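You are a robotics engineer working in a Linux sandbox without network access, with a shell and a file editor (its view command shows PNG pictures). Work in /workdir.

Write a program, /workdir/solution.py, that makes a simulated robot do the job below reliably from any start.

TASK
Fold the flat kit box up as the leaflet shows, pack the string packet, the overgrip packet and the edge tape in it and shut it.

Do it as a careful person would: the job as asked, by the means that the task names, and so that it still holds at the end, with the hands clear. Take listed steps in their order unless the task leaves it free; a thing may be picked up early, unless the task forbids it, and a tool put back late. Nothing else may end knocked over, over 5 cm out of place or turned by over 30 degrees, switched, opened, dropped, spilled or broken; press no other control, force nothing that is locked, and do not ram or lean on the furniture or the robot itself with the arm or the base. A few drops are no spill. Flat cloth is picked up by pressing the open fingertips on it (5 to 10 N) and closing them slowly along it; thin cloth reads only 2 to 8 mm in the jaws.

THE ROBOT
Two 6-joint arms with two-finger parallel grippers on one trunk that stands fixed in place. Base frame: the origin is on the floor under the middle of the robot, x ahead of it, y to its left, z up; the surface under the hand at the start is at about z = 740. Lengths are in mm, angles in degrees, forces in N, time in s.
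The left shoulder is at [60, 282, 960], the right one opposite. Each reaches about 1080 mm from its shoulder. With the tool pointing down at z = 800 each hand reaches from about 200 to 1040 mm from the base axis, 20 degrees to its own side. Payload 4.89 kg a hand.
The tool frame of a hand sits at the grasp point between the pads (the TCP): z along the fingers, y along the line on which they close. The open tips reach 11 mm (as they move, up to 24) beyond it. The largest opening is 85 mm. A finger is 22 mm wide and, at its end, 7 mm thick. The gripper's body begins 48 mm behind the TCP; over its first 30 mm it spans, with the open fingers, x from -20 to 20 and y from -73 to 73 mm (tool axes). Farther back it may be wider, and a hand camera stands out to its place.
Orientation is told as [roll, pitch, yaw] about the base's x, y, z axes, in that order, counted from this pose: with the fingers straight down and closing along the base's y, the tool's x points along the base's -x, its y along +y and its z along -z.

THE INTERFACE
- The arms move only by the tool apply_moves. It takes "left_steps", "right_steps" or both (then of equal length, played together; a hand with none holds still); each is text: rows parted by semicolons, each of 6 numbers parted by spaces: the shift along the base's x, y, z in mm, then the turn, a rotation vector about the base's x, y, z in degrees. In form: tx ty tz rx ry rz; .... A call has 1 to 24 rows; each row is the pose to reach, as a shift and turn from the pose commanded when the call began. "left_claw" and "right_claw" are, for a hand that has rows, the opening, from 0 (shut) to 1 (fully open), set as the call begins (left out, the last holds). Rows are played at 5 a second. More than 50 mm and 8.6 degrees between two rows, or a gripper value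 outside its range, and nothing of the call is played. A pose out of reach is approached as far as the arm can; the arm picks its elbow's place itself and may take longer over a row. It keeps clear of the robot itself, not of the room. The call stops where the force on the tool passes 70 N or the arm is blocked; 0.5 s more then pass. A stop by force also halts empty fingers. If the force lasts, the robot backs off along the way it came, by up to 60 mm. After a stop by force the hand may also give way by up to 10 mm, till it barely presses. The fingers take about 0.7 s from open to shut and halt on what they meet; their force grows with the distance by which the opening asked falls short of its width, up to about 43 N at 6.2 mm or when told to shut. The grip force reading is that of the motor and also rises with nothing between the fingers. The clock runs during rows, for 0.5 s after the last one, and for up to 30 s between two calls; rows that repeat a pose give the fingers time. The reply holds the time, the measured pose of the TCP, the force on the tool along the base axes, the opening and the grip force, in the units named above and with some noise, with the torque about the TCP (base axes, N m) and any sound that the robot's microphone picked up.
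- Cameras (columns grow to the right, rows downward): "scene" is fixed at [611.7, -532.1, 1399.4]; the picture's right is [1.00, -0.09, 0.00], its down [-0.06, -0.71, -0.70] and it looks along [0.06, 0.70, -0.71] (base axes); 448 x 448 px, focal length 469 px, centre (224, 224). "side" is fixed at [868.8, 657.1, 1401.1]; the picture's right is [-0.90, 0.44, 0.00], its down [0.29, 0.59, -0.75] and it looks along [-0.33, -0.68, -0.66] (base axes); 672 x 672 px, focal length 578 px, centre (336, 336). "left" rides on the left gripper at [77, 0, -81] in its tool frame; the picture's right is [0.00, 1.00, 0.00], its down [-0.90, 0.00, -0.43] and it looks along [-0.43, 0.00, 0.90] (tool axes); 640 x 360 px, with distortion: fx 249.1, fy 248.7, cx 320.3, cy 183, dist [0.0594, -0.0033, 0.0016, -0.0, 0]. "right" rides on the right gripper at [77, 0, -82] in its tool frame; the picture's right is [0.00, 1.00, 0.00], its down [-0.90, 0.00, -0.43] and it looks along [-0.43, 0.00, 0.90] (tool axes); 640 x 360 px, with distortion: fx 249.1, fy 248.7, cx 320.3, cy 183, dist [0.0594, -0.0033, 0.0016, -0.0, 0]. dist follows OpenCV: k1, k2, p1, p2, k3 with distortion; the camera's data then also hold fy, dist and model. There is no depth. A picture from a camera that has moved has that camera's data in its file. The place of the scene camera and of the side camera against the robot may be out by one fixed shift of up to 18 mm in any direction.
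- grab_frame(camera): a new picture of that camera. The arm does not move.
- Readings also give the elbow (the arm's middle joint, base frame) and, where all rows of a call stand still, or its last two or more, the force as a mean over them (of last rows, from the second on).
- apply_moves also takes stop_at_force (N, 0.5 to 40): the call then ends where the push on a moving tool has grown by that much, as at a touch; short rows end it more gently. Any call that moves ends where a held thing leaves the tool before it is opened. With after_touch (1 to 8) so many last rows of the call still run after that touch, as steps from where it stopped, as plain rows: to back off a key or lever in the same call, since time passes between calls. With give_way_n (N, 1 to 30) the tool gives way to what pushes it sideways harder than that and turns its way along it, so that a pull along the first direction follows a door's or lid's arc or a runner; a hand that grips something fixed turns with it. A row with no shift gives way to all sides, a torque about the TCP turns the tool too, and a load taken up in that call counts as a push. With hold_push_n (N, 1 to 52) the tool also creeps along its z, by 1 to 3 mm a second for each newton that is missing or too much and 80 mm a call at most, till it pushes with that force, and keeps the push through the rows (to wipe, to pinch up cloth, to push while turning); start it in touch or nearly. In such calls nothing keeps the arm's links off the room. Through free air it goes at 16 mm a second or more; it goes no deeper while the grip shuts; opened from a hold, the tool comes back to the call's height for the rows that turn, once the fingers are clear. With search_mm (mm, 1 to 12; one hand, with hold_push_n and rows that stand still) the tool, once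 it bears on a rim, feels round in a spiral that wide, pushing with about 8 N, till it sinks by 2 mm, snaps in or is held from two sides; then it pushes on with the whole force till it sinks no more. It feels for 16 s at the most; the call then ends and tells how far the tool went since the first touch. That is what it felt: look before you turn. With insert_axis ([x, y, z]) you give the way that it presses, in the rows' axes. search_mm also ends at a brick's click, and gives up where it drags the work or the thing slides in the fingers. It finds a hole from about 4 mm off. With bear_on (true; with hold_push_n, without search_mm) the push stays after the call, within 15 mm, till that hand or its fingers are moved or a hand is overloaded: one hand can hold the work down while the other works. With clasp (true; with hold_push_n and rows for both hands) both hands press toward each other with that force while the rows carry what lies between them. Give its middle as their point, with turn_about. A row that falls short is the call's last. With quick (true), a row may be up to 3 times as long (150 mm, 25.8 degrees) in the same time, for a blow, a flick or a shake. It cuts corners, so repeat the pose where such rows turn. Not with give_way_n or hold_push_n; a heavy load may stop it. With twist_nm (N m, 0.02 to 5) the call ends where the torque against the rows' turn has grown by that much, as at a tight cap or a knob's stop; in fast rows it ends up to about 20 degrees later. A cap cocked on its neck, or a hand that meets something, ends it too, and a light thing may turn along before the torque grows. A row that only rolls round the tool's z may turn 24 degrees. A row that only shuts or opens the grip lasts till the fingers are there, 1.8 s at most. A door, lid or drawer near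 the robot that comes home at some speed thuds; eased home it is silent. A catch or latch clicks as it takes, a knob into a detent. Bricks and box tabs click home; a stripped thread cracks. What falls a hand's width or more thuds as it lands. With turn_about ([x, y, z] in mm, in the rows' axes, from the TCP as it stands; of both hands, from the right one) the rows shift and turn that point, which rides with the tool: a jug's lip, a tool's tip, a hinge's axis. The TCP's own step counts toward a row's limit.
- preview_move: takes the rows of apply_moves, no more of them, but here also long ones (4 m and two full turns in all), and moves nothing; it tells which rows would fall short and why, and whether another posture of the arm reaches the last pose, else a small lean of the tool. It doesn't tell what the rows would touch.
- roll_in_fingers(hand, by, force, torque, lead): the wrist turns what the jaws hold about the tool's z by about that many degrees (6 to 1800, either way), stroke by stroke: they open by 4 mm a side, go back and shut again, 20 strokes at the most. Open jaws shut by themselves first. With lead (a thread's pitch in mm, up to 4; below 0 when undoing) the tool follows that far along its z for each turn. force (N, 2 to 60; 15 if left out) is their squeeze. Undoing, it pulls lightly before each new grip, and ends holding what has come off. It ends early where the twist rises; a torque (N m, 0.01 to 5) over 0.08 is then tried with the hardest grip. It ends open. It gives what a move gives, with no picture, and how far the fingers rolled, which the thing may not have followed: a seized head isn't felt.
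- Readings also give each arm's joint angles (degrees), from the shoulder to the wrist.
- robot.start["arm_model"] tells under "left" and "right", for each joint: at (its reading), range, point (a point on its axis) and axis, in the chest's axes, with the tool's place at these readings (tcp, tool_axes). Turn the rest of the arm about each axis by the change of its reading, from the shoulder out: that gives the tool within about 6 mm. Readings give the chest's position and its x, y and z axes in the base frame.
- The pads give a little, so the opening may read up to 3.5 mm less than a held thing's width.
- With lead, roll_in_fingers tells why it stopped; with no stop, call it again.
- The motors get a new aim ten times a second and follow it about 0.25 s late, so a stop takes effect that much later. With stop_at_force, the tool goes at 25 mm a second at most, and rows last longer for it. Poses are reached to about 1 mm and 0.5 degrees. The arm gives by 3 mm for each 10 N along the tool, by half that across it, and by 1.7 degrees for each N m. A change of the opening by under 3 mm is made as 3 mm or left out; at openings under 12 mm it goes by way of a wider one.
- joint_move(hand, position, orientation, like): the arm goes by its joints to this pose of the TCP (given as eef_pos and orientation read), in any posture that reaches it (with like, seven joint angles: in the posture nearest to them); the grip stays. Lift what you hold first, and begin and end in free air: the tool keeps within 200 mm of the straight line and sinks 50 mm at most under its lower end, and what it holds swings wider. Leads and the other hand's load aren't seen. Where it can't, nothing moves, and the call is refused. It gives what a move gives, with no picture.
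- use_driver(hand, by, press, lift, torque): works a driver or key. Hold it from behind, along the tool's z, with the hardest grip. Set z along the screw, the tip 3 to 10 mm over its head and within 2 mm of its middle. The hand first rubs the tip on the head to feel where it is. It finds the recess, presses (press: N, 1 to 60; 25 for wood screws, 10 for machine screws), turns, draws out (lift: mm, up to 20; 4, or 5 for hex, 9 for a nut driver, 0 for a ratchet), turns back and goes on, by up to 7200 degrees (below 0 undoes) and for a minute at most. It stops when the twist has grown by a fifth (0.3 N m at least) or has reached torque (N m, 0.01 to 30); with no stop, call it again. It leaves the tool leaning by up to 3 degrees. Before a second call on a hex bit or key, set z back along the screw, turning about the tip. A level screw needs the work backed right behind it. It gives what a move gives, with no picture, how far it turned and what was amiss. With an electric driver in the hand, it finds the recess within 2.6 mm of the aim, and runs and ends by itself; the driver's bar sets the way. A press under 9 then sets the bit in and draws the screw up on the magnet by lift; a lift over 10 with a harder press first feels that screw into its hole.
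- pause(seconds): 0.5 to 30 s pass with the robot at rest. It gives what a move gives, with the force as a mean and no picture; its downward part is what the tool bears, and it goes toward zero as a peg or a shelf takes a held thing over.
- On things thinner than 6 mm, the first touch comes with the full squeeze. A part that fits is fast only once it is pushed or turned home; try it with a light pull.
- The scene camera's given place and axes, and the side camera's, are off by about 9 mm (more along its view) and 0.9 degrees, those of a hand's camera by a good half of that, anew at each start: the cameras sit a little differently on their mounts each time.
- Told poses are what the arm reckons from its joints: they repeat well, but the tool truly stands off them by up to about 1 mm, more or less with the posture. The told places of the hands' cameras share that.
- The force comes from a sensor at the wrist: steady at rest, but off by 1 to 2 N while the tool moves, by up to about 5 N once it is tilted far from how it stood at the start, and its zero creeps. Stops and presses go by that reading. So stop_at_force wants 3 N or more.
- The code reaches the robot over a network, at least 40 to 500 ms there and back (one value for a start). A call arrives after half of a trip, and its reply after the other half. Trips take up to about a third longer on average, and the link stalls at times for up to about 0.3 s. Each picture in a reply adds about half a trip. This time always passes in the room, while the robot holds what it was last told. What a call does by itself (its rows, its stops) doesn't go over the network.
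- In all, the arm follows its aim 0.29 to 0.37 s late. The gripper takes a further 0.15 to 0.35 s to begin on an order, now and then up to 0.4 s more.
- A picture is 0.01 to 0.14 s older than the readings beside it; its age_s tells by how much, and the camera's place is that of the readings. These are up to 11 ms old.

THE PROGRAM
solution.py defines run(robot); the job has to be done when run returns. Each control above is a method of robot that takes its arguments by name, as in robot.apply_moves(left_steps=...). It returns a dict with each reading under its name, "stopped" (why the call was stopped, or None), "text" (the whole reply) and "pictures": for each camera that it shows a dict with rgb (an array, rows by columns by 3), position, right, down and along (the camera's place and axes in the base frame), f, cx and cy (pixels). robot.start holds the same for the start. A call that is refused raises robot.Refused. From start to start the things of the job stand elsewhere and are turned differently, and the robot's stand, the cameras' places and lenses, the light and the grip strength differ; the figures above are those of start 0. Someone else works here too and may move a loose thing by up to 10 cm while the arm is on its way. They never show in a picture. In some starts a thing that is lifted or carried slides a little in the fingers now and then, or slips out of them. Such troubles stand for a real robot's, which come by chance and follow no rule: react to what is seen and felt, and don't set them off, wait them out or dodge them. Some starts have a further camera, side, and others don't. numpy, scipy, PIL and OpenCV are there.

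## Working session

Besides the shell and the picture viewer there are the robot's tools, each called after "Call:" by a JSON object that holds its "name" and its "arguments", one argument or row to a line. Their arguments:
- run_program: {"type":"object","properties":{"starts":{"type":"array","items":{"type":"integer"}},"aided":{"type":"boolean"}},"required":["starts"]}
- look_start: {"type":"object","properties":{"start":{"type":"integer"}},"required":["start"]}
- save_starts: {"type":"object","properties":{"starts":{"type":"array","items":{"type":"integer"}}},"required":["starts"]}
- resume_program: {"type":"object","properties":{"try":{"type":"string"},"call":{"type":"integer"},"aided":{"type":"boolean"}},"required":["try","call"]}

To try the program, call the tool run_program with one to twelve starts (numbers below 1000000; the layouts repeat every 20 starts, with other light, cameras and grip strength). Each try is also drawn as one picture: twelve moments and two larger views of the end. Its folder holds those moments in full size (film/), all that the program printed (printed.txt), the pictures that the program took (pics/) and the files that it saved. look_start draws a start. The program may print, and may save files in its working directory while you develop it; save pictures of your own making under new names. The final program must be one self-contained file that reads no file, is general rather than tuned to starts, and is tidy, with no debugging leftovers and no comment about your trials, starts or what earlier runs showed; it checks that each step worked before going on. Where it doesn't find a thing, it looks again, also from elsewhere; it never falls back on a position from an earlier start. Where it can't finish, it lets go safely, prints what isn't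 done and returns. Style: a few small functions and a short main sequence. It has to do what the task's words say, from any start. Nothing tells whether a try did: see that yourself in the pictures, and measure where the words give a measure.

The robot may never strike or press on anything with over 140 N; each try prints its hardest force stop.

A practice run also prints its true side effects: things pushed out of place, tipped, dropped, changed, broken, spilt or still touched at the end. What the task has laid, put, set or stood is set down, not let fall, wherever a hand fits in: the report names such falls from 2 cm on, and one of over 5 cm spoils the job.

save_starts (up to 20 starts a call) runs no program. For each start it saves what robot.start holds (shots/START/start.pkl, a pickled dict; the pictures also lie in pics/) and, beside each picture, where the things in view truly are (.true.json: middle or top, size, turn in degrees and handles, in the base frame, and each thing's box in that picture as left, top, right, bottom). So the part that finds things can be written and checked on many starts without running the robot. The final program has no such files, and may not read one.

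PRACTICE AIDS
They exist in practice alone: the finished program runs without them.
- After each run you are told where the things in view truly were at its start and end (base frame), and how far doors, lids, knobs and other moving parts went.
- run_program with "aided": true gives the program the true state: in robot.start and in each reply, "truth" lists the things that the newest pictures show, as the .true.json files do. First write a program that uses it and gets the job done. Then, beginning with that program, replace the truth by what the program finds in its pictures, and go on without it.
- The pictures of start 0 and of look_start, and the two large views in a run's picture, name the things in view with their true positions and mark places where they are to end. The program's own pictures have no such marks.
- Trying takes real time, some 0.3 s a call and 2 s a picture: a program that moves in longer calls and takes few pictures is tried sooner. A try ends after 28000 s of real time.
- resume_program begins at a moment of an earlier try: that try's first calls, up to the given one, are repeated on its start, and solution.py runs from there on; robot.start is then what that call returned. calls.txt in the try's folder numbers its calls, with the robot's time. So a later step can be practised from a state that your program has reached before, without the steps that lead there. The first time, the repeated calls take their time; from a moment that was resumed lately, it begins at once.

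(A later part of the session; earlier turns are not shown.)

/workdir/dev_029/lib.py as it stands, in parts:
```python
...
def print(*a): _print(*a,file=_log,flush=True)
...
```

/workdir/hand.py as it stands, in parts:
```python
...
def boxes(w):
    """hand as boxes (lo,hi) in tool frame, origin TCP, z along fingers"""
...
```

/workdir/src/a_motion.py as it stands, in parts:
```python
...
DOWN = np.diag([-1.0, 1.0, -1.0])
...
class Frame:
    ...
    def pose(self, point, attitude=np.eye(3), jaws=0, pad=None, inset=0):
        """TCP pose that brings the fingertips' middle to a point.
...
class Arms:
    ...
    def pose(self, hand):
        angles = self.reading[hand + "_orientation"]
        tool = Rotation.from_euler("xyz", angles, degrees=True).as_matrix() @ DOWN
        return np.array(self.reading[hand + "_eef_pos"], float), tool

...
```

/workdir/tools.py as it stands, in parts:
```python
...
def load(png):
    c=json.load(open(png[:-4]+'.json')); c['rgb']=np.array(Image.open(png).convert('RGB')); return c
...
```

```bash
cd /workdir; cat src/c_steps.py
```

```text
# ---------------------------------------------------------------- folding

class Crease(namedtuple("Crease", "point out length")):
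    """A point of a fold line, the way in which its panel lies when flat, the panel's length."""

    def at(self, degrees, radius, inward=0):
        return self.point + radius * ray(self.out, degrees) + inward * ray(self.out, degrees + 90)


class Pad:
    """The outer pad of an open hand, facing a crease."""

    def __init__(self, job, hand, crease, spin, jaws, tilt):
        self.arms, self.box, self.hand = job.arms, job.box, hand
        self.crease, self.spin, self.jaws, self.tilt = crease, spin, jaws, tilt

    def pose(self, point, upright=0):
        attitude = lean(self.crease.out, self.tilt - upright, self.spin)
        return self.box.pose(point, attitude, self.jaws, self.crease.out)

    def go(self, *points, **options):
        self.arms.go(self.hand, *map(self.pose, points), **options)

    def hover(self, point):
        self.arms.travel({self.hand: self.pose(point)}, self.jaws)

    def force(self):
        return self.box.axes.T @ self.arms.force(self.hand)


def hold(job, hand, point, attitude, jaws, force):
    """Pin the box to the table with the fingertips, so that the other hand can work on it."""
    arms, box = job.arms, job.box
    arms.travel({hand: box.pose(vec(*point[:2], point[2] + 65), attitude, jaws)}, jaws)
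    job.confirm_box(OTHER[hand])
    arms.go(hand, box.pose(point + 8 * Z, attitude, jaws), step=20)
    if not arms.touch_down(hand, 18):
        raise Failed("nothing to bear on")
    arms.shift(hand, 0 * Z, rest=5, hold_push_n=force, **BEAR)
    arms.shift(hand, 0.17 * arms.force(hand) * [1, 1, 0], rest=3, hold_push_n=force, **BEAR)
    arms.sync(hand)


def hold_flat(job, hand, u, v, tilt=20, jaws=50, force=40):
    """Hold on a panel that lies on the table, leaning to the hand's own side."""
    side = SIGN[hand]
    hold(job, hand, vec(u, side * v, 3), lean(side * Y, tilt, -side * 90), jaws, force)


def meet_edge(pad, push):
    """Set the pad on the table beside a flat panel and push on its cut edge.

    Returns the radius and depth at which the pad is then aimed and the force's zero.
    """
    crease = pad.crease
    pad.go(crease.at(0, crease.length + 5, 4), step=20, rest=2)
    pad.arms.sync(pad.hand)
    zero, depth, radius = pad.force(), -2.5, crease.length - push / 4
    for _ in range(4):
        pad.go(crease.at(0, crease.length + 5, depth), step=3, rest=2)
        bearing = (pad.force() - zero)[2]
        if bearing > 3:
            break
        depth -= max(0.5, (4.5 - bearing) / 3)
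    for _ in range(5):
        pad.go(crease.at(0, radius, depth), step=2.5, rest=2)
        missing = push - (pad.force() - zero) @ crease.out
        if missing < 2:
            return radius, depth, zero
        radius -= min(3, missing / 3)
    raise Failed("the panel's edge was not felt")


def prise(pad, push, stages, follow=0.0):
    """Raise a flat panel by the pad's friction on its edge, far enough to leave it ajar."""
    crease, start = pad.crease, 0
    radius, depth, zero = meet_edge(pad, push)
    for end in stages:
        arc = [pad.pose(crease.at(t, radius, depth), follow * t) for t in np.linspace(start, end, 6)[1:]]
        pad.arms.go(pad.hand, *arc, rest=2)
        felt = (pad.force() - zero) @ ray(crease.out, end)
        if felt < 3:
            raise Failed("the pad slid off the panel's edge")
        radius += np.clip(0.3 * (felt - push), -1.5, 1.5)
        start = end
    free = crease.length + 7
    pad.arms.go(pad.hand, pad.pose(crease.at(end, free - 2, depth), follow * end),
                pad.pose(crease.at(end - 23, free)), step=5)
    pad.arms.sync(pad.hand)


def swing(pad, to, aside=0 * Y):
    """Get under a panel that stands ajar and bend it past upright, against its springback."""
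    crease, length = pad.crease, pad.crease.length

    def behind(t):
        if t < 90:
            return crease.at(t, length - np.interp(t, [45, 80], [2.5, 0]), -1.5) - 8 * Z + aside
        return crease.at(t, length - np.interp(t, [90, 180], [8, 6]), -1.5) + aside

    angles = [np.degrees(np.arcsin(9 / length)), 25, 35, 45, 55, 65, 78, *np.linspace(90, to, 7)]
    pad.go(crease.at(0, length + 6, 10) + aside, crease.at(0, length + 6, -0.5) + aside, step=12, rest=0)
    pad.go(*map(behind, angles), step=7, rest=2)
    pad.go(*map(behind, np.linspace(to, 70, 7)[1:]), crease.at(70, length + 45) + aside, step=12, rest=0)


def fold_panel(job, name, pad, push, to, aside=0 * Y):
    pad.hover(pad.crease.at(0, pad.crease.length + 5, 70))
    if job.box.angles[name] < 14:
        prise(pad, push, (18, 45))
    swing(pad, to, aside)
    job.arms.lift(OTHER[pad.hand])


def fold_side(job, hand):
    side = SIGN[hand]
    hold_flat(job, OTHER[hand], 0, 42)
    crease = Crease(vec(0, side * 96.5, 1.5), side * Y, 43)
    fold_panel(job, hand + " side", Pad(job, hand, crease, 0, 50, 6), 14, 157)


def fold_wing(job, hand):
    side = SIGN[hand]
    hold_flat(job, OTHER[hand], 180, 42)
    crease = Crease(vec(188, side * 92, 1.5), side * Y, 34)
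    fold_panel(job, hand + " wing", Pad(job, hand, crease, 0, 50, 6), 15, 184)


def fold_flap(job, hand):
    """The flap is bent less than the wings: its spring against the front wall keeps the lid shut."""
    side = SIGN[hand]
    hold_flat(job, OTHER[hand], 160, 30, tilt=24, force=45)
    job.arms.go(hand, job.box.pose(vec(240, side * 70, 110), turn(Z, -side * 90)), rest=0)
    crease = Crease(vec(240.3, side * 12, 1.5), X, 34)
    fold_panel(job, "flap", Pad(job, hand, crease, -side * 90, 65, 4.5), 16, 148, side * 40 * Y)


def fold_ears(job, hand):
    """Sweep both ears of a side inward with the shut fingers, then set the side upright."""
    arms, box, side = job.arms, job.box, SIGN[hand]

    def finger(end, degrees, z=7, gap=0):
        cos, sin = np.cos(np.radians(degrees)), np.sin(np.radians(degrees))
        off = 11 * abs(sin) + 6 * abs(cos) + 1.5 + gap
        return box.pose(vec(end * (65.8 + 39 * cos + off * sin), side * (96.5 - 39 * sin + off * cos), z))

    hold_flat(job, OTHER[hand], 0, 25, tilt=22, jaws=40, force=25)
    for end in (-1, 1):
        arms.travel({hand: finger(end, -25, 70, gap=6)}, jaws=0)
        arms.go(hand, finger(end, -25, gap=6), step=15, rest=0)
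        arms.go(hand, *[finger(end, t) for t in (*range(0, 151, 15), 160, 168)], step=6)
        arms.go(hand, *[finger(end, t) for t in (150, 125, 100, 80, 62)], finger(end, 62, 70), step=14, rest=0)
    path = [box.pose(vec(0, side * v, z), lean(side * Y, 15))
            for v, z in ((130, 70), (130, 30), (103, 30), (125, 30), (130, 80))]
    arms.go(hand, *path[:2], step=25, rest=0)
    arms.go(hand, *path[2:], step=10, rest=0)
    arms.lift(OTHER[hand])


def raise_front(job, hand):
    """Curl the inner wall up from the table, then bring the front wall up from behind it."""
    arms, box, side = job.arms, job.box, SIGN[hand]
    pad = Pad(job, hand, Crease(vec(-114.5, 0, 1.5), -X, 44), -side * 90, 55, 6)
    arms.go(hand, box.pose(vec(-160, side * 60, 110), turn(Z, pad.spin)), rest=0)
    if box.angles["front wall"] + box.angles["inner wall"] < 25:
        pad.hover(pad.crease.at(0, 49, 70))
        prise(pad, 13, (15, 28, 90), follow=0.3)

    def finger(point):
        return box.pose(point, lean(-X, 22, pad.spin), inset=5)

    def arc(*steps):
        return [finger(vec(-69, side * 10, 1.5) + radius * ray(-X, t)) for t, radius in steps]

    arms.go(hand, finger(vec(-175, side * 10, 75)), rest=0)
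    arms.go(hand, finger(vec(-175, side * 10, 40)), jaws=0, rest=2)
    arms.go(hand, finger(vec(-165, side * 10, 9)), finger(vec(-150, side * 10, 9)),
            *arc((13, 68), (25, 62), (45, 60), (70, 62), (93, 65)), step=7)
    arms.go(hand, *arc((75, 70), (55, 85), (48, 105)), step=12)


def roll_front(job, hand):
    """Straddle the front wall and draw the inner wall over and down as the jaws narrow."""
    arms, box, side = job.arms, job.box, SIGN[hand]

    def on_inner_wall(wall, bend, jaws, radius, gap=0):
        heading = wall + bend
        attitude = lean(-X, np.interp(heading, [180, 225, 270], [25, 15, 0]))
        normal = ray(-X, heading - 90)
        point = (vec(-69, side * 52, 1.5) + 43 * ray(-X, wall) + 6.7 * ray(-X, wall + bend / 4)
                 + radius * ray(-X, heading) + (1.5 + gap) * normal)
        if normal @ attitude @ X < 0:
            point += 4 * normal - attitude @ vec(3, 0, 4)
        return box.pose(point, attitude @ turn(Z, -side * 90), jaws, X)

    arms.go(hand, on_inner_wall(45, 45, 48, 34, gap=15), jaws=48, step=20, rest=2)
    arms.sync(hand)
    arms.go(hand, *[on_inner_wall(wall, bend, 48, radius) for wall, bend, radius in
                    ((55, 50, 35), (70, 56, 36), (78, 66, 36), (79, 80, 35), (79, 95, 34))], step=5)
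    for wall, bend, jaws in ((80, 110, 43), (82, 125, 38), (84, 140, 31), (86, 152, 25), (88, 163, 19), (90, 172, 14)):
        arms.go(hand, on_inner_wall(wall, bend, jaws, 31), jaws=jaws, step=3, rest=2)
    arms.go(hand, box.pose(vec(-65, side * 52, 14), turn(Z, -side * 90)), jaws=11, step=3, rest=3)


def seat_tabs(job, hand):
    """While one hand's jaws guide the inner wall, the other presses its tabs into the slots."""
    arms, box, presser = job.arms, job.box, OTHER[hand]
    side, clicks = SIGN[presser], arms.clicks
    arms.lift(presser, 85)
    u = box.local(arms.pose(hand)[0])[0]
    poses = [box.pose(vec(u, side * 62, z), lean(side * Y, 14)) for z in (85, 54, 42, 36, 33, 30, 28)]
    arms.travel({presser: poses[0]}, jaws=0)
    for pose in poses[1:]:
        arms.go(presser, pose, step=5, rest=2)
        if arms.force(presser)[2] > (25 if arms.clicks > clicks + 1 else 45):
            break
    arms.lift(presser, 90)


def fold_front(job, hand):
    hold_flat(job, OTHER[hand], 48, 10, tilt=15, jaws=32, force=35)
    raise_front(job, hand)
    roll_front(job, hand)
    seat_tabs(job, hand)
    job.arms.shift(hand, 0 * Z, jaws=25, rest=3)
    job.arms.sync(hand)
    job.arms.shift(hand, 70 * Z, step=15, rest=0)


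def draw_nearer(job, hand):
    """Slide the box onto the room that the front strip has left, to have the lid within reach."""
    arms, box, attitude = job.arms, job.box, turn(Z, -SIGN[hand] * 90)
    arms.travel({hand: box.pose(vec(-65.5, 0, 90), attitude)}, jaws=35)
    job.confirm_box(OTHER[hand])
    arms.go(hand, box.pose(vec(-65.5, 0, 24), attitude), step=15, rest=0)
    arms.shift(hand, 0 * Z, jaws=6, rest=3)
    arms.shift(hand, box.axes @ vec(-45, 0, 0), step=8)
    arms.shift(hand, 0 * Z, jaws=35, rest=3)
    arms.sync(hand)
    arms.shift(hand, 70 * Z, step=20, rest=0)
    box.place[:2] -= 45 * box.axes[:2, 0]


def on_lid(wall, heading, radius, v, outward=0):
    """A point at the lid, for the back wall and the lid standing at these angles to the table."""
    return vec(69, v, 1.5) + 43.2 * ray(X, wall) + radius * ray(X, heading) + outward * ray(X, heading - 90)


def raise_back(job, hand):
    """Pinch the flap and carry the lid upright, which creases the back wall."""
    arms, box, side = job.arms, job.box, SIGN[hand]

    def pinch(t):
        tilt, bend = np.interp(t, [0, 20, 95], [0, 20, 35]), np.interp(t, [0, 20, 60, 95], [0, 8, 4, 0])
        point = on_lid(t - 0.75 * bend, t + 0.25 * bend, 128.1, side * 25) + 5.5 * ray(X, tilt + 90)
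        return box.pose(point, lean(-X, tilt, -side * 90))

    hold_flat(job, OTHER[hand], -15, 35, tilt=24, jaws=40, force=25)
    point, tool = pinch(0)
    arms.travel({hand: (point + 70 * Z, tool)}, jaws=45)
    arms.go(hand, pinch(0), step=20, rest=0)
    arms.go(hand, pinch(0), jaws=0, rest=3)
    if not 1.5 < arms.jaws(hand) < 6:
        raise Failed("the flap is not between the fingers")
    arms.go(hand, *map(pinch, (*range(8, 89, 8), 92)), step=12)
    arms.go(hand, *map(pinch, (75, 60, 50)), step=15, rest=0)
    point, tool = pinch(41)
    arms.go(hand, (point, box.axes @ lean(-X, 42, -side * 90) @ DOWN), pinch(41), step=12)
    arms.shift(hand, 0 * Z, jaws=65, rest=3)
    arms.sync(hand)
    arms.shift(hand, 70 * Z, rest=0)
    arms.lift(OTHER[hand])


def shut_lid(job, hand):
    """Push the lid over with one finger while the other one tucks the flap in behind the front wall."""
    arms, box, side, jaws = job.arms, job.box, SIGN[hand], 60
    pad = Pad(job, hand, Crease(vec(69, side * 40, 1.5), X, 171), -side * 90, jaws, 4.5)

    def astride(wall, slope, dip, back=None, tuck=0):
        if back is None:
            back = jaws * np.cos(np.radians(dip)) - 1.5 + tuck
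        point = on_lid(wall, 180 - slope, 128.1 - back, side * 50, 1.5)
        return box.pose(point, lean(-X, dip - slope, pad.spin), jaws, X)

    hold(job, OTHER[hand], vec(-75, -side * 60, 45), lean(-X, 12) @ lean(-side * Y, 10), 0, 30)
    pad.hover(pad.crease.at(50, 250))
    pad.go(pad.crease.at(32, 215), pad.crease.at(23, 187), step=20, rest=0)
    pad.go(*[pad.crease.at(t, 160) for t in (30, 40, 55, 70, 85)], step=15, rest=0)
    arms.go(hand, astride(90, 75, 62, 15), astride(90, 62, 38, 18), astride(90, 52, 19, 22),
            astride(89, 50, 18, 38), astride(87, 45, 22), astride(85, 35, 24, tuck=3), step=8)
    zero = arms.force(hand)
    for pose in (astride(84, 26, 25, tuck=4), astride(83, 19, 25, tuck=4), astride(83, 13, 22, tuck=4),
                 astride(85, 8, 13, tuck=1), astride(88, 3, 0, 52), astride(89, 0, -5, 46), astride(89, -3, -7, 44)):
        arms.go(hand, pose, step=8)
        if (arms.force(hand) - zero)[2] > 8:
            break
    arms.lift(hand)
    arms.lift(OTHER[hand])
```

```bash
cd /workdir; cat dev/truthjob.py; cat dev/hooks.py; cat tools.py; cat mk2 sec; cat hand.py
```

```text
class Box(Frame):
    def __init__(s,*a):
        Frame.__init__(s,*a); s.angles={k:0 for k in('left side','right side','left wing','right wing','flap','front wall','inner wall')}
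class Job:
    def __init__(s,robot): s.robot=robot; s.arms=Arms(robot); s.box=None
    def snap(s,*hands):
        for h in hands: s.robot.grab_frame(camera=h)
    def survey(s):
        s.arms.travel({h:s.box.pose(vec(50,SIGN[h]*110,190),lean(SIGN[h]*Y,15,-SIGN[h]*90),85) for h in HANDS},85)
        s.snap(*HANDS); s.box.place=true_place()
        log('SURVEY',s.box.place,' '.join('%s=%.0f'%(v,DEV['truth'][k]['now']) for k,v in SH.items() if k in DEV['truth']))
    def confirm_box(s,hand): s.snap(hand)
def run(robot):
    job=Job(robot); arms=job.arms; T=Frame(0,0,0)
    arms.travel({h:T.pose(vec(480,SIGN[h]*130,290),jaws=85) for h in HANDS},85); job.snap(*HANDS)
    job.box=box=Box(*true_place())
    arms.travel({h:box.pose(vec(0,SIGN[h]*115,190),lean(-X,-10,SIGN[h]*20),85) for h in HANDS},85); job.snap(*HANDS)
    job.survey()
    lead='left' if box.place[2]>0 else 'right'
    for f,h in [(fold_side,'left'),(fold_side,'right'),(fold_ears,'left'),(fold_ears,'right'),(fold_front,lead),(draw_nearer,lead),(fold_wing,'left'),(fold_wing,'right'),(fold_flap,lead),(raise_back,lead),(shut_lid,lead)]:
        log('=====',f.__name__,h)
        if f is shut_lid:
            arms.travel({k:T.pose(vec(box.place[0]+70,box.place[1]+SIGN[k]*270,220),jaws=85) for k in HANDS},85); job.snap(*HANDS); job.survey()
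        try: f(job,h)
        except Failed as e:
            log('FAILED',e); robot.grab_frame(camera='side'); return
        job.survey()

# ================= development hooks =================
import sys, json, pickle
_log=open('log.txt','w')
def log(*a): print(*a,file=_log,flush=True)
SH={'left side':'LS','right side':'RS','left front ear':'LFE','right front ear':'RFE','left back ear':'LBE','right back ear':'RBE','front wall':'FW','wall top':'WT','inner wall':'IW','back wall':'BW','lid':'LID','left lid wing':'LW','right lid wing':'RW','lid flap':'FL'}
DEV=dict(truth={},prev={},job=None,rows=[],views=[])
class Spy:
    def __init__(s,robot): s.r=robot; s.Refused=robot.Refused; s.start=robot.start; s.note(robot.start)
    def __getattr__(s,k):
        def call(**kw):
            r=getattr(s.r,k)(**kw); s.note(r)
            if k=='grab_frame': DEV['views'].append((kw['camera'],r['pictures'][kw['camera']],{n:dict(t) for n,t in DEV['truth'].items()},where()))
            pre=r.get('text','').split('time_s')[0].strip()
            if k=='apply_moves' and pre and not (r['stopped'] and 'stop_at_force' in kw) and 'hold_push_n' not in kw: log('   NOTE',pre[:230].replace('\n',' '))
            if 'heard' in r.get('text',''): log('   HEARD',r['text'].split('heard')[1][:40].split('\n')[0])
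            return r
        return call
    def note(s,r):
        DEV['fresh']=set()
        for t in r.get('truth') or []:
            n=t['name'].replace('flat kit box ',''); DEV['truth'][n]=dict(t,t=r.get('time_s',DEV.get('t',0))); DEV['fresh'].add(n)
        DEV['t']=r.get('time_s',DEV.get('t',0))
def where():
    f=sys._getframe(1); names=[]
    while f:
        n=f.f_code.co_name
        if n not in('go','shift','move','_move','travel','call','where','<lambda>','hover','attempt','run','_run') and f.f_globals is globals(): names.append(n)
        f=f.f_back
    return '<'.join(names[:2])
def true_place():
    T=DEV['truth']; b=T['flat kit box']; yaw=b['yaw']+90
    ax=[np.degrees(np.arctan2(*T[k]['axis'][1::-1]))+d for k,d in(('back wall',90),('front wall',-90),('left side',0)) if k in T and abs(T[k]['t']-b['t'])<0.01]
    return vec(*b['centre'][:2],np.mean(ax+[yaw]))
_move0=Arms.move; _rows0=Arms.rows
def _rows(s,paths,step):
    rows=_rows0(s,paths,step); job=DEV['job']
    if job is not None and getattr(job,'box',None) is not None: DEV['rows'].append((where(),job.box.place.copy(),rows,dict(s.aim),{h:s.jaws(h) for h in HANDS}))
    return rows
def _move(s,paths,*a,**kw):
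    try: return _move0(s,paths,*a,**kw)
    finally:
        job=DEV['job']; box=getattr(job,'box',None) or Frame(0,0,0); f=lambda v:'('+' '.join('%.1f'%x for x in v)+')'
        txt=' '.join('%s%s F%s w%.0f'%(h[0],f(box.local(s.pose(h)[0]+tip_reach(s.jaws(h))*s.pose(h)[1][:,2])),f(box.axes.T@s.force(h)),s.jaws(h)) for h in paths)
        T,P=DEV['truth'],DEV['prev']; ch=[]
        for k,v in SH.items():
            if k in DEV['fresh'] and abs(T[k]['now']-P.get(k,0))>1.4: P[k]=T[k]['now']; ch.append('%s=%.0f'%(v,P[k]))
        if 'flat kit box' in DEV['fresh']:
            p=true_place()
            if np.abs(p-P.get('box',0)).max()>1.4: P['box']=p; ch.append('box'+f(p))
        log('%s t%.0f %s | %s'%(where(),s.reading['time_s'],txt,' '.join(ch)))
Arms.move=_move; Arms.rows=_rows
_init0=Job.__init__
def _init(s,*a): DEV['job']=s; _init0(s,*a)
Job.__init__=_init
_run=run
def run(robot):
    try: _run(Spy(robot))
    finally:
        pickle.dump(DEV['rows'],open('rows.pkl','wb'))
        pickle.dump([(c,{k:(cv2.imencode('.png',v)[1] if k=='rgb' else v) for k,v in p.items()},t,w) for c,p,t,w in DEV['views']],open('views.pkl','wb'))
import json, glob, numpy as np, cv2
from PIL import Image
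def load(png):
    c=json.load(open(png[:-4]+'.json')); c['rgb']=np.array(Image.open(png).convert('RGB')); return c
def project(c,P):
    P=np.asarray(P,float); d=P-np.array(c['position'])
    z=d@np.array(c['along']); x=d@np.array(c['right'])/z; y=d@np.array(c['down'])/z
    if 'dist' in c:
        k1,k2,p1,p2,k3=c['dist']; r2=x*x+y*y; k=1+k1*r2+k2*r2**2+k3*r2**3
        x,y=x*k+2*p1*x*y+p2*(r2+2*x*x), y*k+p1*(r2+2*y*y)+2*p2*x*y
    return np.stack([c['cx']+c['f']*x,c['cy']+c.get('fy',c['f'])*y],-1)
def rect(c,o,yaw,ur,vr,s=2,z=743):
    """image x = v (to the box's right), image y = -u"""
    a=np.radians(yaw); eu=np.array([np.cos(a),np.sin(a),0]); ev=np.array([-np.sin(a),np.cos(a),0])
    u=np.arange(ur[1],ur[0],-1/s); v=np.arange(vr[1],vr[0],-1/s)
    P=np.array([o[0],o[1],z])+u[:,None,None]*eu+v[None,:,None]*ev
    m=project(c,P).astype('float32')
    return cv2.remap(c['rgb'],m[...,0],m[...,1],cv2.INTER_CUBIC)
def sheet(files,out,cols=2,size=None,rot=False):
    ims=[Image.open(f).convert('RGB') for f in files]
    if rot: ims=[i.rotate(180) for i in ims]
    size=size or ims[0].size
    ims=[np.array(i.resize(size,Image.LANCZOS)) for i in ims]
    while len(ims)%cols: ims.append(ims[0]*0)
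    Image.fromarray(np.vstack([np.hstack(ims[i:i+cols]) for i in range(0,len(ims),cols)])).save(out)
#!/bin/bash
cd /workdir; cat "$@" > solution.py; python3 -c "import ast;ast.parse(open('solution.py').read())"
#!/bin/bash
# sec RUNDIR pattern : print log sections
awk -v p="$2" '/^=====/{on=($0~p)} on' $(find /workdir/runs/$1* -name log.txt | head -1) | sed 's/<[a-z_]*//' | cut -c1-${3:-170}
import numpy as np
def boxes(w):
    """hand as boxes (lo,hi) in tool frame, origin TCP, z along fingers"""
    r=float(np.interp(w,[0,10,20,35,50,65,75,85],[24,24.2,24,22.9,20.7,17.5,14.6,10.9])); B=[]
    for s in (1,-1):
        def y(a,b): return sorted((s*a,s*b))
        for (x,ya,yb,z0,z1) in ((11,w/2,w/2+7,r-38,r),(14,w/2,w/2+22,r-46,r-38),(14,max(0,w/2-5),min(75,w/2+41),r-62,r-46),(16,0,63+w/8.5,-85,r-62)):
            lo,hi=y(ya,yb); B.append(((-x,lo,z0),(x,hi,z1)))
    B+= [((-20,-42,-78),(20,42,-48)),((-38,-38,-140),(38,38,-78)),((-44,-44,-200),(44,44,-140))]
    B+= [((70,-14,-115),(102,14,-78)),((38,-8,-125),(70,8,-105))]
    B+= [((-60,-17,-120),(-36,17,-76))]
    return B
```

```bash
cd /workdir; python3 -c "
import pickle,json
s=pickle.load(open('shots/0/start.pkl','rb'))
print(json.dumps(s['arm_model'],indent=0)[:3000].replace('\n',' '))
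print(s.keys())
"; ./sec 030_start6 fold_front | head -40; ls runs/030_start6; tail -5 runs/030_start6/calls.txt | cut -c1-300
```

```text
{ "left": { "at": [ -0.01, 11.4, 0.0, 97.83, 109.18, 89.98, -0.02 ], "range": [ [ -170.0, 170.0 ], [ -95.0, 112.0 ], [ 0.0, 0.0 ], [ 2.0, 164.0 ], [ -66.0, 273.0 ], [ -170.0, 170.0 ], [ -175.0, 175.0 ] ], "point": [ [ 60.0, 420.0, 0.0 ], [ 60.0, 282.0, 0.0 ], [ 60.0, 282.0, 0.0 ], [ 144.0, 413.0, 416.6 ], [ 514.2, 413.0, 287.5 ], [ 514.2, 286.0, 287.5 ], [ 614.1, 286.0, 187.4 ] ], "axis": [ [ 0.0, 0.0, -1.0 ], [ -0.0001, 1.0, 0.0 ], [ 0.0, 0.0, 0.0 ], [ -0.0001, 1.0, 0.0 ], [ 0.0001, -1.0, 0.0 ], [ 1.0, 0.0001, -0.001 ], [ 0.001, 0.0003, 1.0 ] ], "slides": [ false, false, false, false, false, false, false ], "tcp": [ 613.9, 286.0, 45.3 ], "tool_axes": [ [ -1.0, 0.0002, 0.001 ], [ 0.0002, 1.0, -0.0003 ], [ -0.001, -0.0003, -1.0 ] ] }, "right": { "at": [ 13.56, 5.17, 0.0, 97.38, 102.53, 90.01, 13.56 ], "range": [ [ -170.0, 170.0 ], [ -95.0, 112.0 ], [ 0.0, 0.0 ], [ 2.0, 164.0 ], [ -66.0, 273.0 ], [ -170.0, 170.0 ], [ -175.0, 175.0 ] ], "point": [ [ 60.0, -420.0, 0.0 ], [ 27.6, -285.8, 0.0 ], [ 27.6, -285.8, 0.0 ], [ 95.6, -404.2, 423.3 ], [ 467.6, -314.5, 338.1 ], [ 437.8, -191.0, 338.1 ], [ 535.0, -167.6, 238.0 ] ], "axis": [ [ 0.0, 0.0, 1.0 ], [ -0.2345, 0.9721, 0.0 ], [ 0.0, 0.0, 0.0 ], [ -0.2345, 0.9721, 0.0 ], [ 0.2345, -0.9721, 0.0 ], [ -0.9721, -0.2345, 0.0004 ], [ -0.0003, -0.0003, -1.0 ] ], "slides": [ false, false, false, false, false, false, false ], "tcp": [ 534.9, -167.6, 96.0 ], "tool_axes": [ [ -1.0, -0.0001, 0.0003 ], [ -0.0001, 1.0, -0.0003 ], [ -0.0003, -0.0003, -1.0 ] ] } }
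dict_keys(['stopped', 'text', 'time_s', 'left_eef_pos', 'left_orientation', 'left_ft_force', 'left_ft_torque', 'left_width', 'left_finger_force', 'left_joint angles', 'left_elbow', 'right_eef_pos', 'right_orientation', 'right_ft_force', 'right_ft_torque', 'right_width', 'right_finger_force', 'right_joint angles', 'right_elbow', 'chest position', 'chest axes', 'pictures', 'arm_model'])
===== fold_front left
hold t227 r(47.4 -9.9 68.0) F(0.5 0.2 -0.1) w32 | 
hold t229 r(48.6 -9.8 10.8) F(0.5 0.5 0.5) w32 | 
touch_down t230 r(48.9 -9.6 5.7) F(0.1 0.4 1.4) w32 | 
hold t232 r(49.3 -10.0 4.8) F(-4.4 4.3 34.5) w34 | 
hold t234 r(49.1 -10.0 4.7) F(-4.5 2.4 36.1) w35 | 
raise_front t236 l(-160.5 60.8 123.0) F(0.9 0.6 0.2) w85 | 
raise_front t238 l(-136.7 0.2 74.5) F(0.4 0.2 0.0) w55 | 
meet_edge t240 l(-136.4 0.5 8.5) F(0.8 0.2 -0.1) w55 | 
meet_edge t242 l(-135.7 -0.4 3.7) F(0.9 0.1 3.9) w55 | 
meet_edge t244 l(-130.5 -0.7 4.0) F(-6.1 -0.2 3.6) w57 | box(578.0 -42.0 34.0)
meet_edge t245 l(-129.7 -0.7 3.6) F(-9.8 0.5 3.2) w58 | 
meet_edge t246 l(-129.3 -0.8 3.7) F(-9.3 0.2 3.5) w58 | 
meet_edge t248 l(-128.5 -0.6 3.6) F(-10.8 0.4 3.7) w58 | 
prise t250 l(-127.4 -0.7 6.3) F(-9.1 0.6 0.1) w57 | box(580.0 -41.0 33.6)
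prise t251 l(-127.3 -0.7 6.3) F(-8.7 0.5 0.4) w57 | 
prise t252 l(-127.2 -0.6 6.3) F(-8.6 0.7 0.4) w57 | 
FAILED the pad slid off the panel's edge
calls.txt
film
film.png
log.txt
pics
printed.txt
rows.pkl
solution.py
views.pkl
124 247.9 s apply_moves
125 249.7 s apply_moves
126 251.0 s apply_moves
127 251.9 s apply_moves
128 252.1 s grab_frame
```

```bash
cd /workdir; ./sec 030_start13 fold_front | head -80; echo; ./sec 030_start10 fold_front | head -80
```

```text
===== fold_front right
hold t210 l(47.8 9.4 67.4) F(0.6 0.4 -0.6) w32 | 
hold t211 l(48.3 10.2 11.1) F(0.6 0.5 -0.5) w32 | 
touch_down t213 l(48.6 10.1 5.7) F(0.3 0.5 0.6) w32 | 
hold t215 l(49.7 10.2 4.5) F(-4.3 2.7 35.6) w35 | 
hold t216 l(49.5 10.3 4.6) F(-3.0 1.2 35.2) w34 | 
raise_front t219 r(-159.8 -60.1 123.4) F(-0.2 0.0 -0.1) w85 | 
raise_front t221 r(-136.0 -0.1 74.0) F(-0.3 -0.2 -0.1) w55 | 
meet_edge t223 r(-135.9 -0.5 8.3) F(0.0 -0.3 -0.1) w55 | 
meet_edge t224 r(-136.2 0.3 3.8) F(0.6 -0.7 2.5) w55 | 
meet_edge t226 r(-136.0 0.4 3.7) F(-0.2 -2.0 5.0) w55 | 
meet_edge t227 r(-131.1 0.8 3.4) F(-6.6 0.4 4.3) w56 | 
meet_edge t229 r(-130.0 0.7 3.3) F(-10.6 -0.1 5.8) w57 | 
meet_edge t230 r(-129.5 0.9 3.3) F(-12.7 -0.7 6.3) w58 | box(637.0 53.0 0.0)
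prise t232 r(-128.0 0.3 8.7) F(-11.0 0.0 0.7) w57 | FW=2 WT=3 IW=3
prise t234 r(-125.8 0.4 15.2) F(-10.9 -0.6 1.6) w57 | FW=4 WT=6 IW=6 box(639.0 53.0 0.0)
prise t236 r(-93.9 0.7 32.5) F(-6.0 -0.3 11.8) w57 | FW=-0 WT=20 IW=61
prise t239 r(-107.4 0.3 51.8) F(0.3 -0.2 -0.2) w55 | WT=7 IW=28
raise_front t240 r(-174.7 -10.3 74.8) F(0.9 -1.0 -0.1) w55 | 
raise_front t242 r(-173.1 -10.5 35.3) F(0.2 -0.5 0.0) w0 | 
raise_front t248 r(-63.8 -10.3 61.6) F(-1.6 -0.3 0.2) w0 | FW=82 WT=14 IW=37
raise_front t251 r(-137.0 -10.0 74.9) F(0.4 -0.5 -0.3) w0 | FW=40 WT=9 IW=29
roll_front t252 r(-146.3 -52.2 56.6) F(0.4 -0.5 -0.4) w48 | 
roll_front t258 r(-63.2 -51.8 47.2) F(0.2 -1.7 4.4) w49 | FW=81 WT=23 IW=64
roll_front t259 r(-61.6 -51.8 43.8) F(1.8 -2.5 11.0) w45 | LFE=90 RFE=89 WT=20 IW=77
roll_front t261 r(-59.5 -51.8 36.0) F(3.0 -0.3 9.1) w39 | LS=83 RS=83 LFE=88 IW=96
roll_front t262 r(-57.7 -51.8 30.4) F(8.9 -0.4 8.0) w33 | LS=86 RS=86 FW=85 WT=18 IW=110
roll_front t264 r(-59.8 -51.7 23.4) F(8.2 1.7 0.6) w27 | LS=88 RS=88 LFE=90 FW=90 IW=130
roll_front t265 r(-59.5 -51.8 22.3) F(10.3 -0.1 2.9) w21 | WT=23 IW=132
roll_front t266 r(-60.0 -51.4 21.5) F(12.1 2.0 4.6) w16 | WT=31
roll_front t268 r(-60.5 -51.4 19.4) F(6.5 0.0 10.9) w13 | WT=41 IW=127
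lift t271 l(49.2 10.3 24.8) F(0.3 0.0 -0.9) w32 | WT=44 IW=125 box(637.0 54.0 0.0)
lift t271 l(49.2 10.3 24.8) F(0.3 0.0 -0.9) w32 | 
lift t272 l(49.3 10.0 89.8) F(0.5 0.4 -1.1) w32 | 
seat_tabs t276 l(-62.0 62.4 85.1) F(0.7 0.0 -1.0) w0 | 
seat_tabs t278 l(-62.6 61.5 54.1) F(0.5 0.4 -0.1) w0 | 
seat_tabs t280 l(-62.1 61.4 49.3) F(-3.5 1.6 18.5) w0 | WT=46
seat_tabs t283 l(-59.5 61.4 47.3) F(-1.4 1.2 29.4) w0 | WT=69 IW=107
seat_tabs t283 l(-59.5 61.4 47.3) F(-1.4 1.2 29.4) w0 | 
seat_tabs t284 l(-59.3 61.3 47.2) F(-2.9 1.6 36.8) w0 | RFE=90
seat_tabs t285 l(-59.3 61.4 47.1) F(-2.5 0.5 43.2) w0 | 
seat_tabs t287 l(-59.1 61.4 47.0) F(-6.2 2.5 48.5) w0 | 
lift t288 l(-60.8 61.6 48.2) F(2.2 -0.9 5.0) w0 | 
lift t289 l(-61.9 62.3 116.1) F(0.4 -0.1 -1.1) w0 | WT=64 IW=109
fold_front t292 r(-63.4 -51.4 17.9) F(-0.1 0.1 0.7) w26 | FW=88 WT=52 IW=100 box(632.0 54.0 -0.4)
fold_front t294 r(-64.0 -51.5 88.0) F(-0.2 -0.1 0.0) w26 | WT=50 IW=97 box(626.0 50.0 0.4)
survey t298 l(48.8 110.6 188.4) F(0.4 0.0 -0.8) w85 r(49.5 -109.6 190.0) F(-0.2 -0.2 0.3) w85 | LS=78 RS=78 LFE=85 RFE=85 FW=52 WT=37 IW=73 box(650.0 49.0 0.0)
SURVEY [650.  49.   0.] LS=78 RS=78 LFE=85 RFE=85 LBE=88 RBE=86 FW=52 WT=37 IW=73 BW=-0 LID=1 LW=-0 RW=0

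===== fold_front right
hold t213 l(48.4 10.0 67.7) F(-0.3 0.8 0.6) w32 | 
hold t214 l(48.4 10.1 11.0) F(0.0 0.4 0.7) w32 | 
touch_down t216 l(48.3 10.1 6.2) F(-0.0 0.1 1.5) w32 | 
hold t218 l(49.3 10.2 5.4) F(-6.3 -0.4 35.1) w35 | 
hold t219 l(49.1 10.2 5.3) F(-3.8 1.4 34.6) w34 | 
raise_front t222 r(-160.0 -59.9 123.3) F(-0.1 0.6 0.2) w85 | 
raise_front t224 r(-136.1 -0.1 74.3) F(-0.9 -0.5 -0.1) w55 | 
meet_edge t226 r(-135.8 0.3 8.7) F(-0.2 0.1 0.6) w55 | 
meet_edge t227 r(-136.1 -0.1 3.7) F(-0.2 -0.7 4.9) w56 | 
meet_edge t229 r(-131.0 -0.0 3.2) F(-9.2 0.6 5.2) w58 | 
meet_edge t231 r(-130.4 -0.1 3.3) F(-10.6 0.6 3.5) w58 | 
meet_edge t233 r(-129.4 -0.2 3.5) F(-10.3 0.8 3.3) w58 | box(472.0 -58.0 -25.7)
meet_edge t234 r(-128.7 -0.4 3.4) F(-12.0 1.6 3.1) w58 | 
prise t236 r(-127.7 -0.5 9.7) F(-10.4 -0.4 0.7) w58 | FW=2 WT=3 IW=3
prise t238 r(-125.2 -0.5 16.0) F(-11.8 0.6 1.7) w58 | WT=7 IW=7 box(474.0 -59.0 -25.7)
prise t240 r(-92.6 -0.6 32.1) F(-5.8 -1.3 12.3) w58 | FW=-0 WT=17 IW=65
prise t242 r(-94.7 -0.6 43.3) F(0.5 1.0 0.1) w56 | WT=7 IW=30
raise_front t244 r(-175.1 -9.3 74.2) F(-0.2 0.2 -0.2) w56 | 
raise_front t246 r(-173.6 -9.9 35.1) F(-0.4 0.3 0.6) w0 | 
raise_front t253 r(-64.2 -9.6 61.7) F(-2.6 0.1 0.6) w0 | FW=82 WT=13 IW=40
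raise_front t255 r(-137.3 -9.5 74.3) F(-0.2 -0.1 0.4) w0 | FW=39 WT=8 IW=31
roll_front t257 r(-146.2 -51.5 56.6) F(-0.4 -0.1 0.3) w48 | 
roll_front t262 r(-63.6 -51.6 46.4) F(-0.9 1.0 4.8) w49 | FW=81 WT=21 IW=67
roll_front t264 r(-62.9 -51.7 42.0) F(0.8 -1.3 11.3) w46 | WT=20 IW=79
roll_front t266 r(-60.5 -51.7 35.6) F(4.5 -1.4 9.8) w40 | LS=83 RS=82 WT=17 IW=97
roll_front t268 r(-59.0 -51.6 27.5) F(7.6 -0.6 5.0) w32 | LS=86 RS=86 RFE=89 FW=87 IW=116
roll_front t269 r(-60.5 -51.4 23.1) F(5.7 0.8 3.9) w27 | LFE=90 FW=90 IW=130
roll_front t270 r(-60.8 -51.3 21.9) F(9.5 0.9 4.4) w22 | LS=88 RS=88 WT=25
roll_front t272 r(-61.8 -51.0 20.4) F(9.8 0.8 4.7) w16 | WT=37 IW=128
roll_front t275 r(-61.8 -50.8 16.3) F(6.7 3.2 6.5) w12 | WT=47 IW=124
lift t278 l(49.0 10.2 25.2) F(-0.3 -0.1 -0.1) w32 | WT=49 box(471.0 -58.0 -26.0)
lift t278 l(49.0 10.2 25.2) F(-0.3 -0.1 -0.1) w32 | 
lift t279 l(48.8 10.3 89.9) F(-0.3 0.2 0.0) w32 | 
seat_tabs t283 l(-63.6 62.1 84.4) F(0.3 -0.1 0.0) w0 | 
seat_tabs t286 l(-63.3 61.9 54.5) F(0.1 0.3 0.8) w0 | 
seat_tabs t288 l(-62.8 62.0 49.4) F(-2.9 0.3 17.4) w0 | WT=52 IW=122
seat_tabs t291 l(-61.3 61.9 47.6) F(-2.4 -1.4 32.0) w0 | WT=70 IW=110
seat_tabs t291 l(-61.3 61.9 47.6) F(-2.4 -1.4 32.0) w0 | 
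seat_tabs t293 l(-61.1 62.0 47.4) F(-3.7 -1.1 37.4) w0 | 
   HEARD : click, click
seat_tabs t294 l(-60.8 62.0 46.3) F(-3.7 -1.1 42.9) w0 | WT=80 IW=100
lift t296 l(-63.0 62.8 48.6) F(0.2 0.1 0.1) w0 | 
lift t297 l(-63.5 62.5 118.6) F(-0.7 0.0 -0.1) w0 | 
fold_front t300 r(-64.8 -51.3 16.1) F(0.3 0.4 0.2) w26 | WT=79
fold_front t301 r(-64.8 -51.6 86.0) F(0.2 0.8 -0.1) w26 | 
survey t305 l(49.7 109.2 190.1) F(0.0 0.4 0.1) w85 r(50.1 -110.3 189.8) F(0.5 0.9 -0.3) w85 | 
SURVEY [472.         -59.         -26.03566354] LS=89 RS=89 LFE=90 RFE=90 LBE=87 RBE=88 FW=89 WT=79 IW=100 BW=0 LID=0 LW=0 RW=-0
```

```bash
cd /workdir; cat > kin.py <<'EOF'
import numpy as np, pickle, sys
from hand import boxes
from scipy.spatial.transform import Rotation as R
LAY=[(560,107,-9),(503,5,-14),(549,42,-11),(561,51,20),(487,47,-29),(592,7,14),(579,-44,34),(460,48,-19),(584,48,-32),(551,-51,4),(470,-58,-26),(608,103,-5),(488,-50,0),(635,53,0),(485,-4,-2),(451,-58,-11),(593,-102,6),(555,56,-19),(536,-53,-14),(549,-3,27)]
Z=np.array([0,0,1.]); S={'left':1,'right':-1}
def ik(hand,p,T):
    s=S[hand]; b=np.array([60,s*420,960.]); tz=T[:,2]; W=p-242.2*tz; d=W-b; rho=np.hypot(*d[:2])
    a=np.arctan2(d[1],d[0])+s*np.arcsin(min(1,134/rho)); e=np.array([np.cos(a),np.sin(a),0]); n=np.array([-e[1],e[0],0])
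    k=-np.cross(n,tz); k/=np.linalg.norm(k); P=W-100*k
    r=(P-b)@e; h=(P-b)@Z; L=np.hypot(r,h); reach=817-L; L=min(L,816.9)
    al=np.arctan2(h,r)+np.arccos((425**2+L*L-392**2)/(2*425*L)); E=b+425*(np.cos(al)*e+np.sin(al)*Z)
    q4=180-np.degrees(np.arccos((425**2+392**2-L*L)/(2*425*392)))
    j7=np.degrees(np.arctan2(-T[:,1]@k,-T[:,0]@k)); 
    i=-s*n
    caps=[(E+138*i,b+138*i,50),(E+27*i,E+147*i,55),(E+7*i,P-127*i,38),(P-147*i,P-7*i,40),(P-10*k,P+110*k,40),(W-20*tz,W+60*tz,40),(W+60*tz,W+100*tz,40)]
    return dict(reach=reach,q4=q4,j7=j7,pan=-s*np.degrees(a),caps=caps)
NM=['upper','elbow','fore','w1','w2','w3','flange']
def segpts(caps):
    P=[];Rr=[];N=[]
    for (a,b,r),nm in zip(caps,NM):
        m=max(2,int(np.linalg.norm(b-a)/15)+1); P+=list(np.linspace(a,b,m)); Rr+=[r]*m; N+=[nm]*m
    return np.array(P),np.array(Rr),N
_bc={}
def hb(w):
    w=int(round(w/5)*5)
    if w not in _bc:
        B=boxes(w); lo=np.array([b[0] for b in B],float); hi=np.array([b[1] for b in B],float); pts=[]
        for l,h in zip(lo,hi):
            g=np.stack(np.meshgrid(*[np.linspace(l[i],h[i],max(2,int((h[i]-l[i])/15)+1)) for i in range(3)]),-1).reshape(-1,3)
            pts.append(g[((g==l)|(g==h)).sum(1)>=2])
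        _bc[w]=lo,hi,np.vstack(pts)
    return _bc[w]
def boxd(P,pose,w):
    lo,hi,_=hb(w); Q=(P-pose[0])@pose[1]
    return np.linalg.norm(np.maximum(0,np.maximum(lo[None]-Q[:,None],Q[:,None]-hi[None])),axis=2).min(1)
def clearance(poses,jaws):
    K={h:ik(h,*poses[h]) for h in poses}; (Pl,Rl,Nl),(Pr,Rr,Nr)=segpts(K['left']['caps']),segpts(K['right']['caps'])
    D=np.linalg.norm(Pl[:,None]-Pr[None],axis=2)-Rl[:,None]-Rr[None]; i,j=np.unravel_index(D.argmin(),D.shape); out=[(D[i,j],Nl[i]+'/'+Nr[j])]
    d=boxd(Pl,poses['right'],jaws['right'])-Rl; out.append((d.min(),Nl[d.argmin()]+'/hand'))
    d=boxd(Pr,poses['left'],jaws['left'])-Rr; out.append((d.min(),'hand/'+Nr[d.argmin()]))
    H=poses['left'][0]+hb(jaws['left'])[2]@poses['left'][1].T
    hh=boxd(H,poses['right'],jaws['right']).min()
    return min(out),hh,K
def rz(d): return R.from_euler('z',d,degrees=True).as_matrix()
M=np.diag([1,-1,1.])
def local_rows(path):
    out=[]
    for where,place,rows,aim,jaws in pickle.load(open(path,'rb')):
        A=rz(place[2]); o=np.array([*place[:2],0])
        for i in range(len(next(iter(rows.values())))):
            out.append((where,place,{h:(lambda q:(A.T@(q[0]-o),A.T@q[1]))(rows[h][i] if h in rows else aim[h]) for h in S},jaws,tuple(rows)))
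    return out
def mirror(poses,jaws):
    O={'left':'right','right':'left'}
    return {O[h]:(M@p,M@T@M) for h,(p,T) in poses.items()},{O[h]:w for h,w in jaws.items()}
def world(poses,place):
    A=rz(place[2]); o=np.array([*place[:2],0]); return {h:(o+A@p,A@T) for h,(p,T) in poses.items()}
if __name__=='__main__':
    s=pickle.load(open('shots/0/start.pkl','rb')); DOWN=np.diag([-1,1,-1.])
    for h in S: k=ik(h,np.array(s[h+'_eef_pos']),DOWN); print(h,{a:round(b,1) for a,b in k.items() if a!='caps'},s[h+'_joint angles'])
    for where,place,poses,jaws,mv in local_rows('runs/030_start6/rows.pkl')[-45:]:
        c,hh,K=clearance(world(poses,place),jaws); print(where,np.round(poses['left'][0]),'%.1f %s'%c,'hh %.0f'%hh,[round(K[h]['j7']) for h in S])
EOF
python3 kin.py
```

```text
left {'reach': np.float64(279.6), 'q4': np.float64(97.8), 'j7': np.float64(0.0), 'pan': np.float64(0.0)} [0.0, 11.4, 0.0, 97.8, 109.2, 90.0, 0.0]
right {'reach': np.float64(277.2), 'q4': np.float64(97.4), 'j7': np.float64(-13.6), 'pan': np.float64(13.6)} [13.6, 5.2, 0.0, 97.4, 102.5, 90.0, 13.6]
_rows<meet_edge [-138.    0.  784.] 22.0 hand/w2 hh 55 [-12, 106]
_rows<meet_edge [-138.    0.  768.] 29.0 hand/w2 hh 55 [-12, 106]
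_rows<meet_edge [-138.    0.  768.] 29.0 hand/w2 hh 55 [-12, 106]
_rows<meet_edge [-138.    0.  768.] 29.0 hand/w2 hh 55 [-12, 106]
_rows<meet_edge [-138.    0.  766.] 29.6 hand/w2 hh 55 [-12, 106]
_rows<meet_edge [-138.    0.  764.] 30.6 w2/w2 hh 55 [-12, 106]
_rows<meet_edge [-138.    0.  761.] 30.9 w2/w2 hh 55 [-12, 106]
_rows<meet_edge [-138.    0.  761.] 30.9 w2/w2 hh 55 [-12, 106]
_rows<meet_edge [-138.    0.  761.] 30.9 w2/w2 hh 55 [-12, 106]
_rows<meet_edge [-136.    0.  761.] 28.9 w2/w2 hh 53 [-12, 106]
_rows<meet_edge [-134.    0.  761.] 27.0 w2/w2 hh 51 [-12, 106]
_rows<meet_edge [-132.   -0.  761.] 25.0 w2/w2 hh 49 [-13, 106]
_rows<meet_edge [-130.   -0.  761.] 23.1 w2/w2 hh 47 [-13, 106]
_rows<meet_edge [-130.   -0.  761.] 23.1 w2/w2 hh 47 [-13, 106]
_rows<meet_edge [-130.   -0.  761.] 23.1 w2/w2 hh 47 [-13, 106]
_rows<meet_edge [-128.    0.  761.] 21.2 w2/w2 hh 45 [-13, 106]
_rows<meet_edge [-128.    0.  761.] 21.2 w2/w2 hh 45 [-13, 106]
_rows<meet_edge [-128.    0.  761.] 21.2 w2/w2 hh 45 [-13, 106]
_rows<meet_edge [-127.    0.  761.] 20.4 w2/w2 hh 43 [-13, 106]
_rows<meet_edge [-127.    0.  761.] 20.4 w2/w2 hh 43 [-13, 106]
_rows<meet_edge [-127.    0.  761.] 20.4 w2/w2 hh 43 [-13, 106]
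_rows<meet_edge [-126.    0.  761.] 19.5 w2/w2 hh 42 [-13, 106]
_rows<meet_edge [-126.    0.  761.] 19.5 w2/w2 hh 42 [-13, 106]
_rows<meet_edge [-126.    0.  761.] 19.5 w2/w2 hh 42 [-13, 106]
_rows<prise [-126.   -0.  763.] 15.7 w2/w2 hh 41 [-13, 106]
_rows<prise [-126.   -0.  764.] 11.7 w2/w2 hh 40 [-14, 106]
_rows<prise [-125.    0.  766.] 7.8 w2/w2 hh 38 [-14, 106]
_rows<prise [-125.   -0.  768.] 3.9 w2/w2 hh 37 [-15, 106]
_rows<prise [-124.    0.  769.] -0.1 w2/w2 hh 36 [-15, 106]
_rows<prise [-124.    0.  769.] -0.1 w2/w2 hh 36 [-15, 106]
_rows<prise [-124.    0.  769.] -0.1 w2/w2 hh 36 [-15, 106]
_rows<prise [-122.   -0.  770.] -4.4 w2/w2 hh 35 [-15, 106]
_rows<prise [-122.    0.  771.] -7.8 w2/w2 hh 34 [-16, 106]
_rows<prise [-121.    0.  772.] -11.1 w2/w2 hh 32 [-16, 106]
_rows<prise [-120.    0.  774.] -14.4 w2/w2 hh 30 [-16, 106]
_rows<prise [-119.    0.  775.] -17.7 w2/w2 hh 29 [-17, 106]
_rows<prise [-119.    0.  775.] -17.7 w2/w2 hh 29 [-17, 106]
_rows<prise [-119.    0.  775.] -17.7 w2/w2 hh 29 [-17, 106]
_rows<prise [-113.   -0.  779.] -32.3 w2/w2 hh 18 [-19, 106]
_rows<prise [-107.    0.  782.] -39.8 w2/w2 hh 8 [-20, 106]
_rows<prise [-100.   -0.  785.] -36.4 w2/w2 hh 0 [-23, 106]
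_rows<prise [-92.   0. 785.] -30.7 w2/w2 hh 0 [-25, 106]
_rows<prise [-84.  -0. 785.] -25.3 w2/w2 hh 0 [-27, 106]
_rows<prise [-84.  -0. 785.] -25.3 w2/w2 hh 0 [-27, 106]
_rows<prise [-84.  -0. 785.] -25.3 w2/w2 hh 0 [-27, 106]
```

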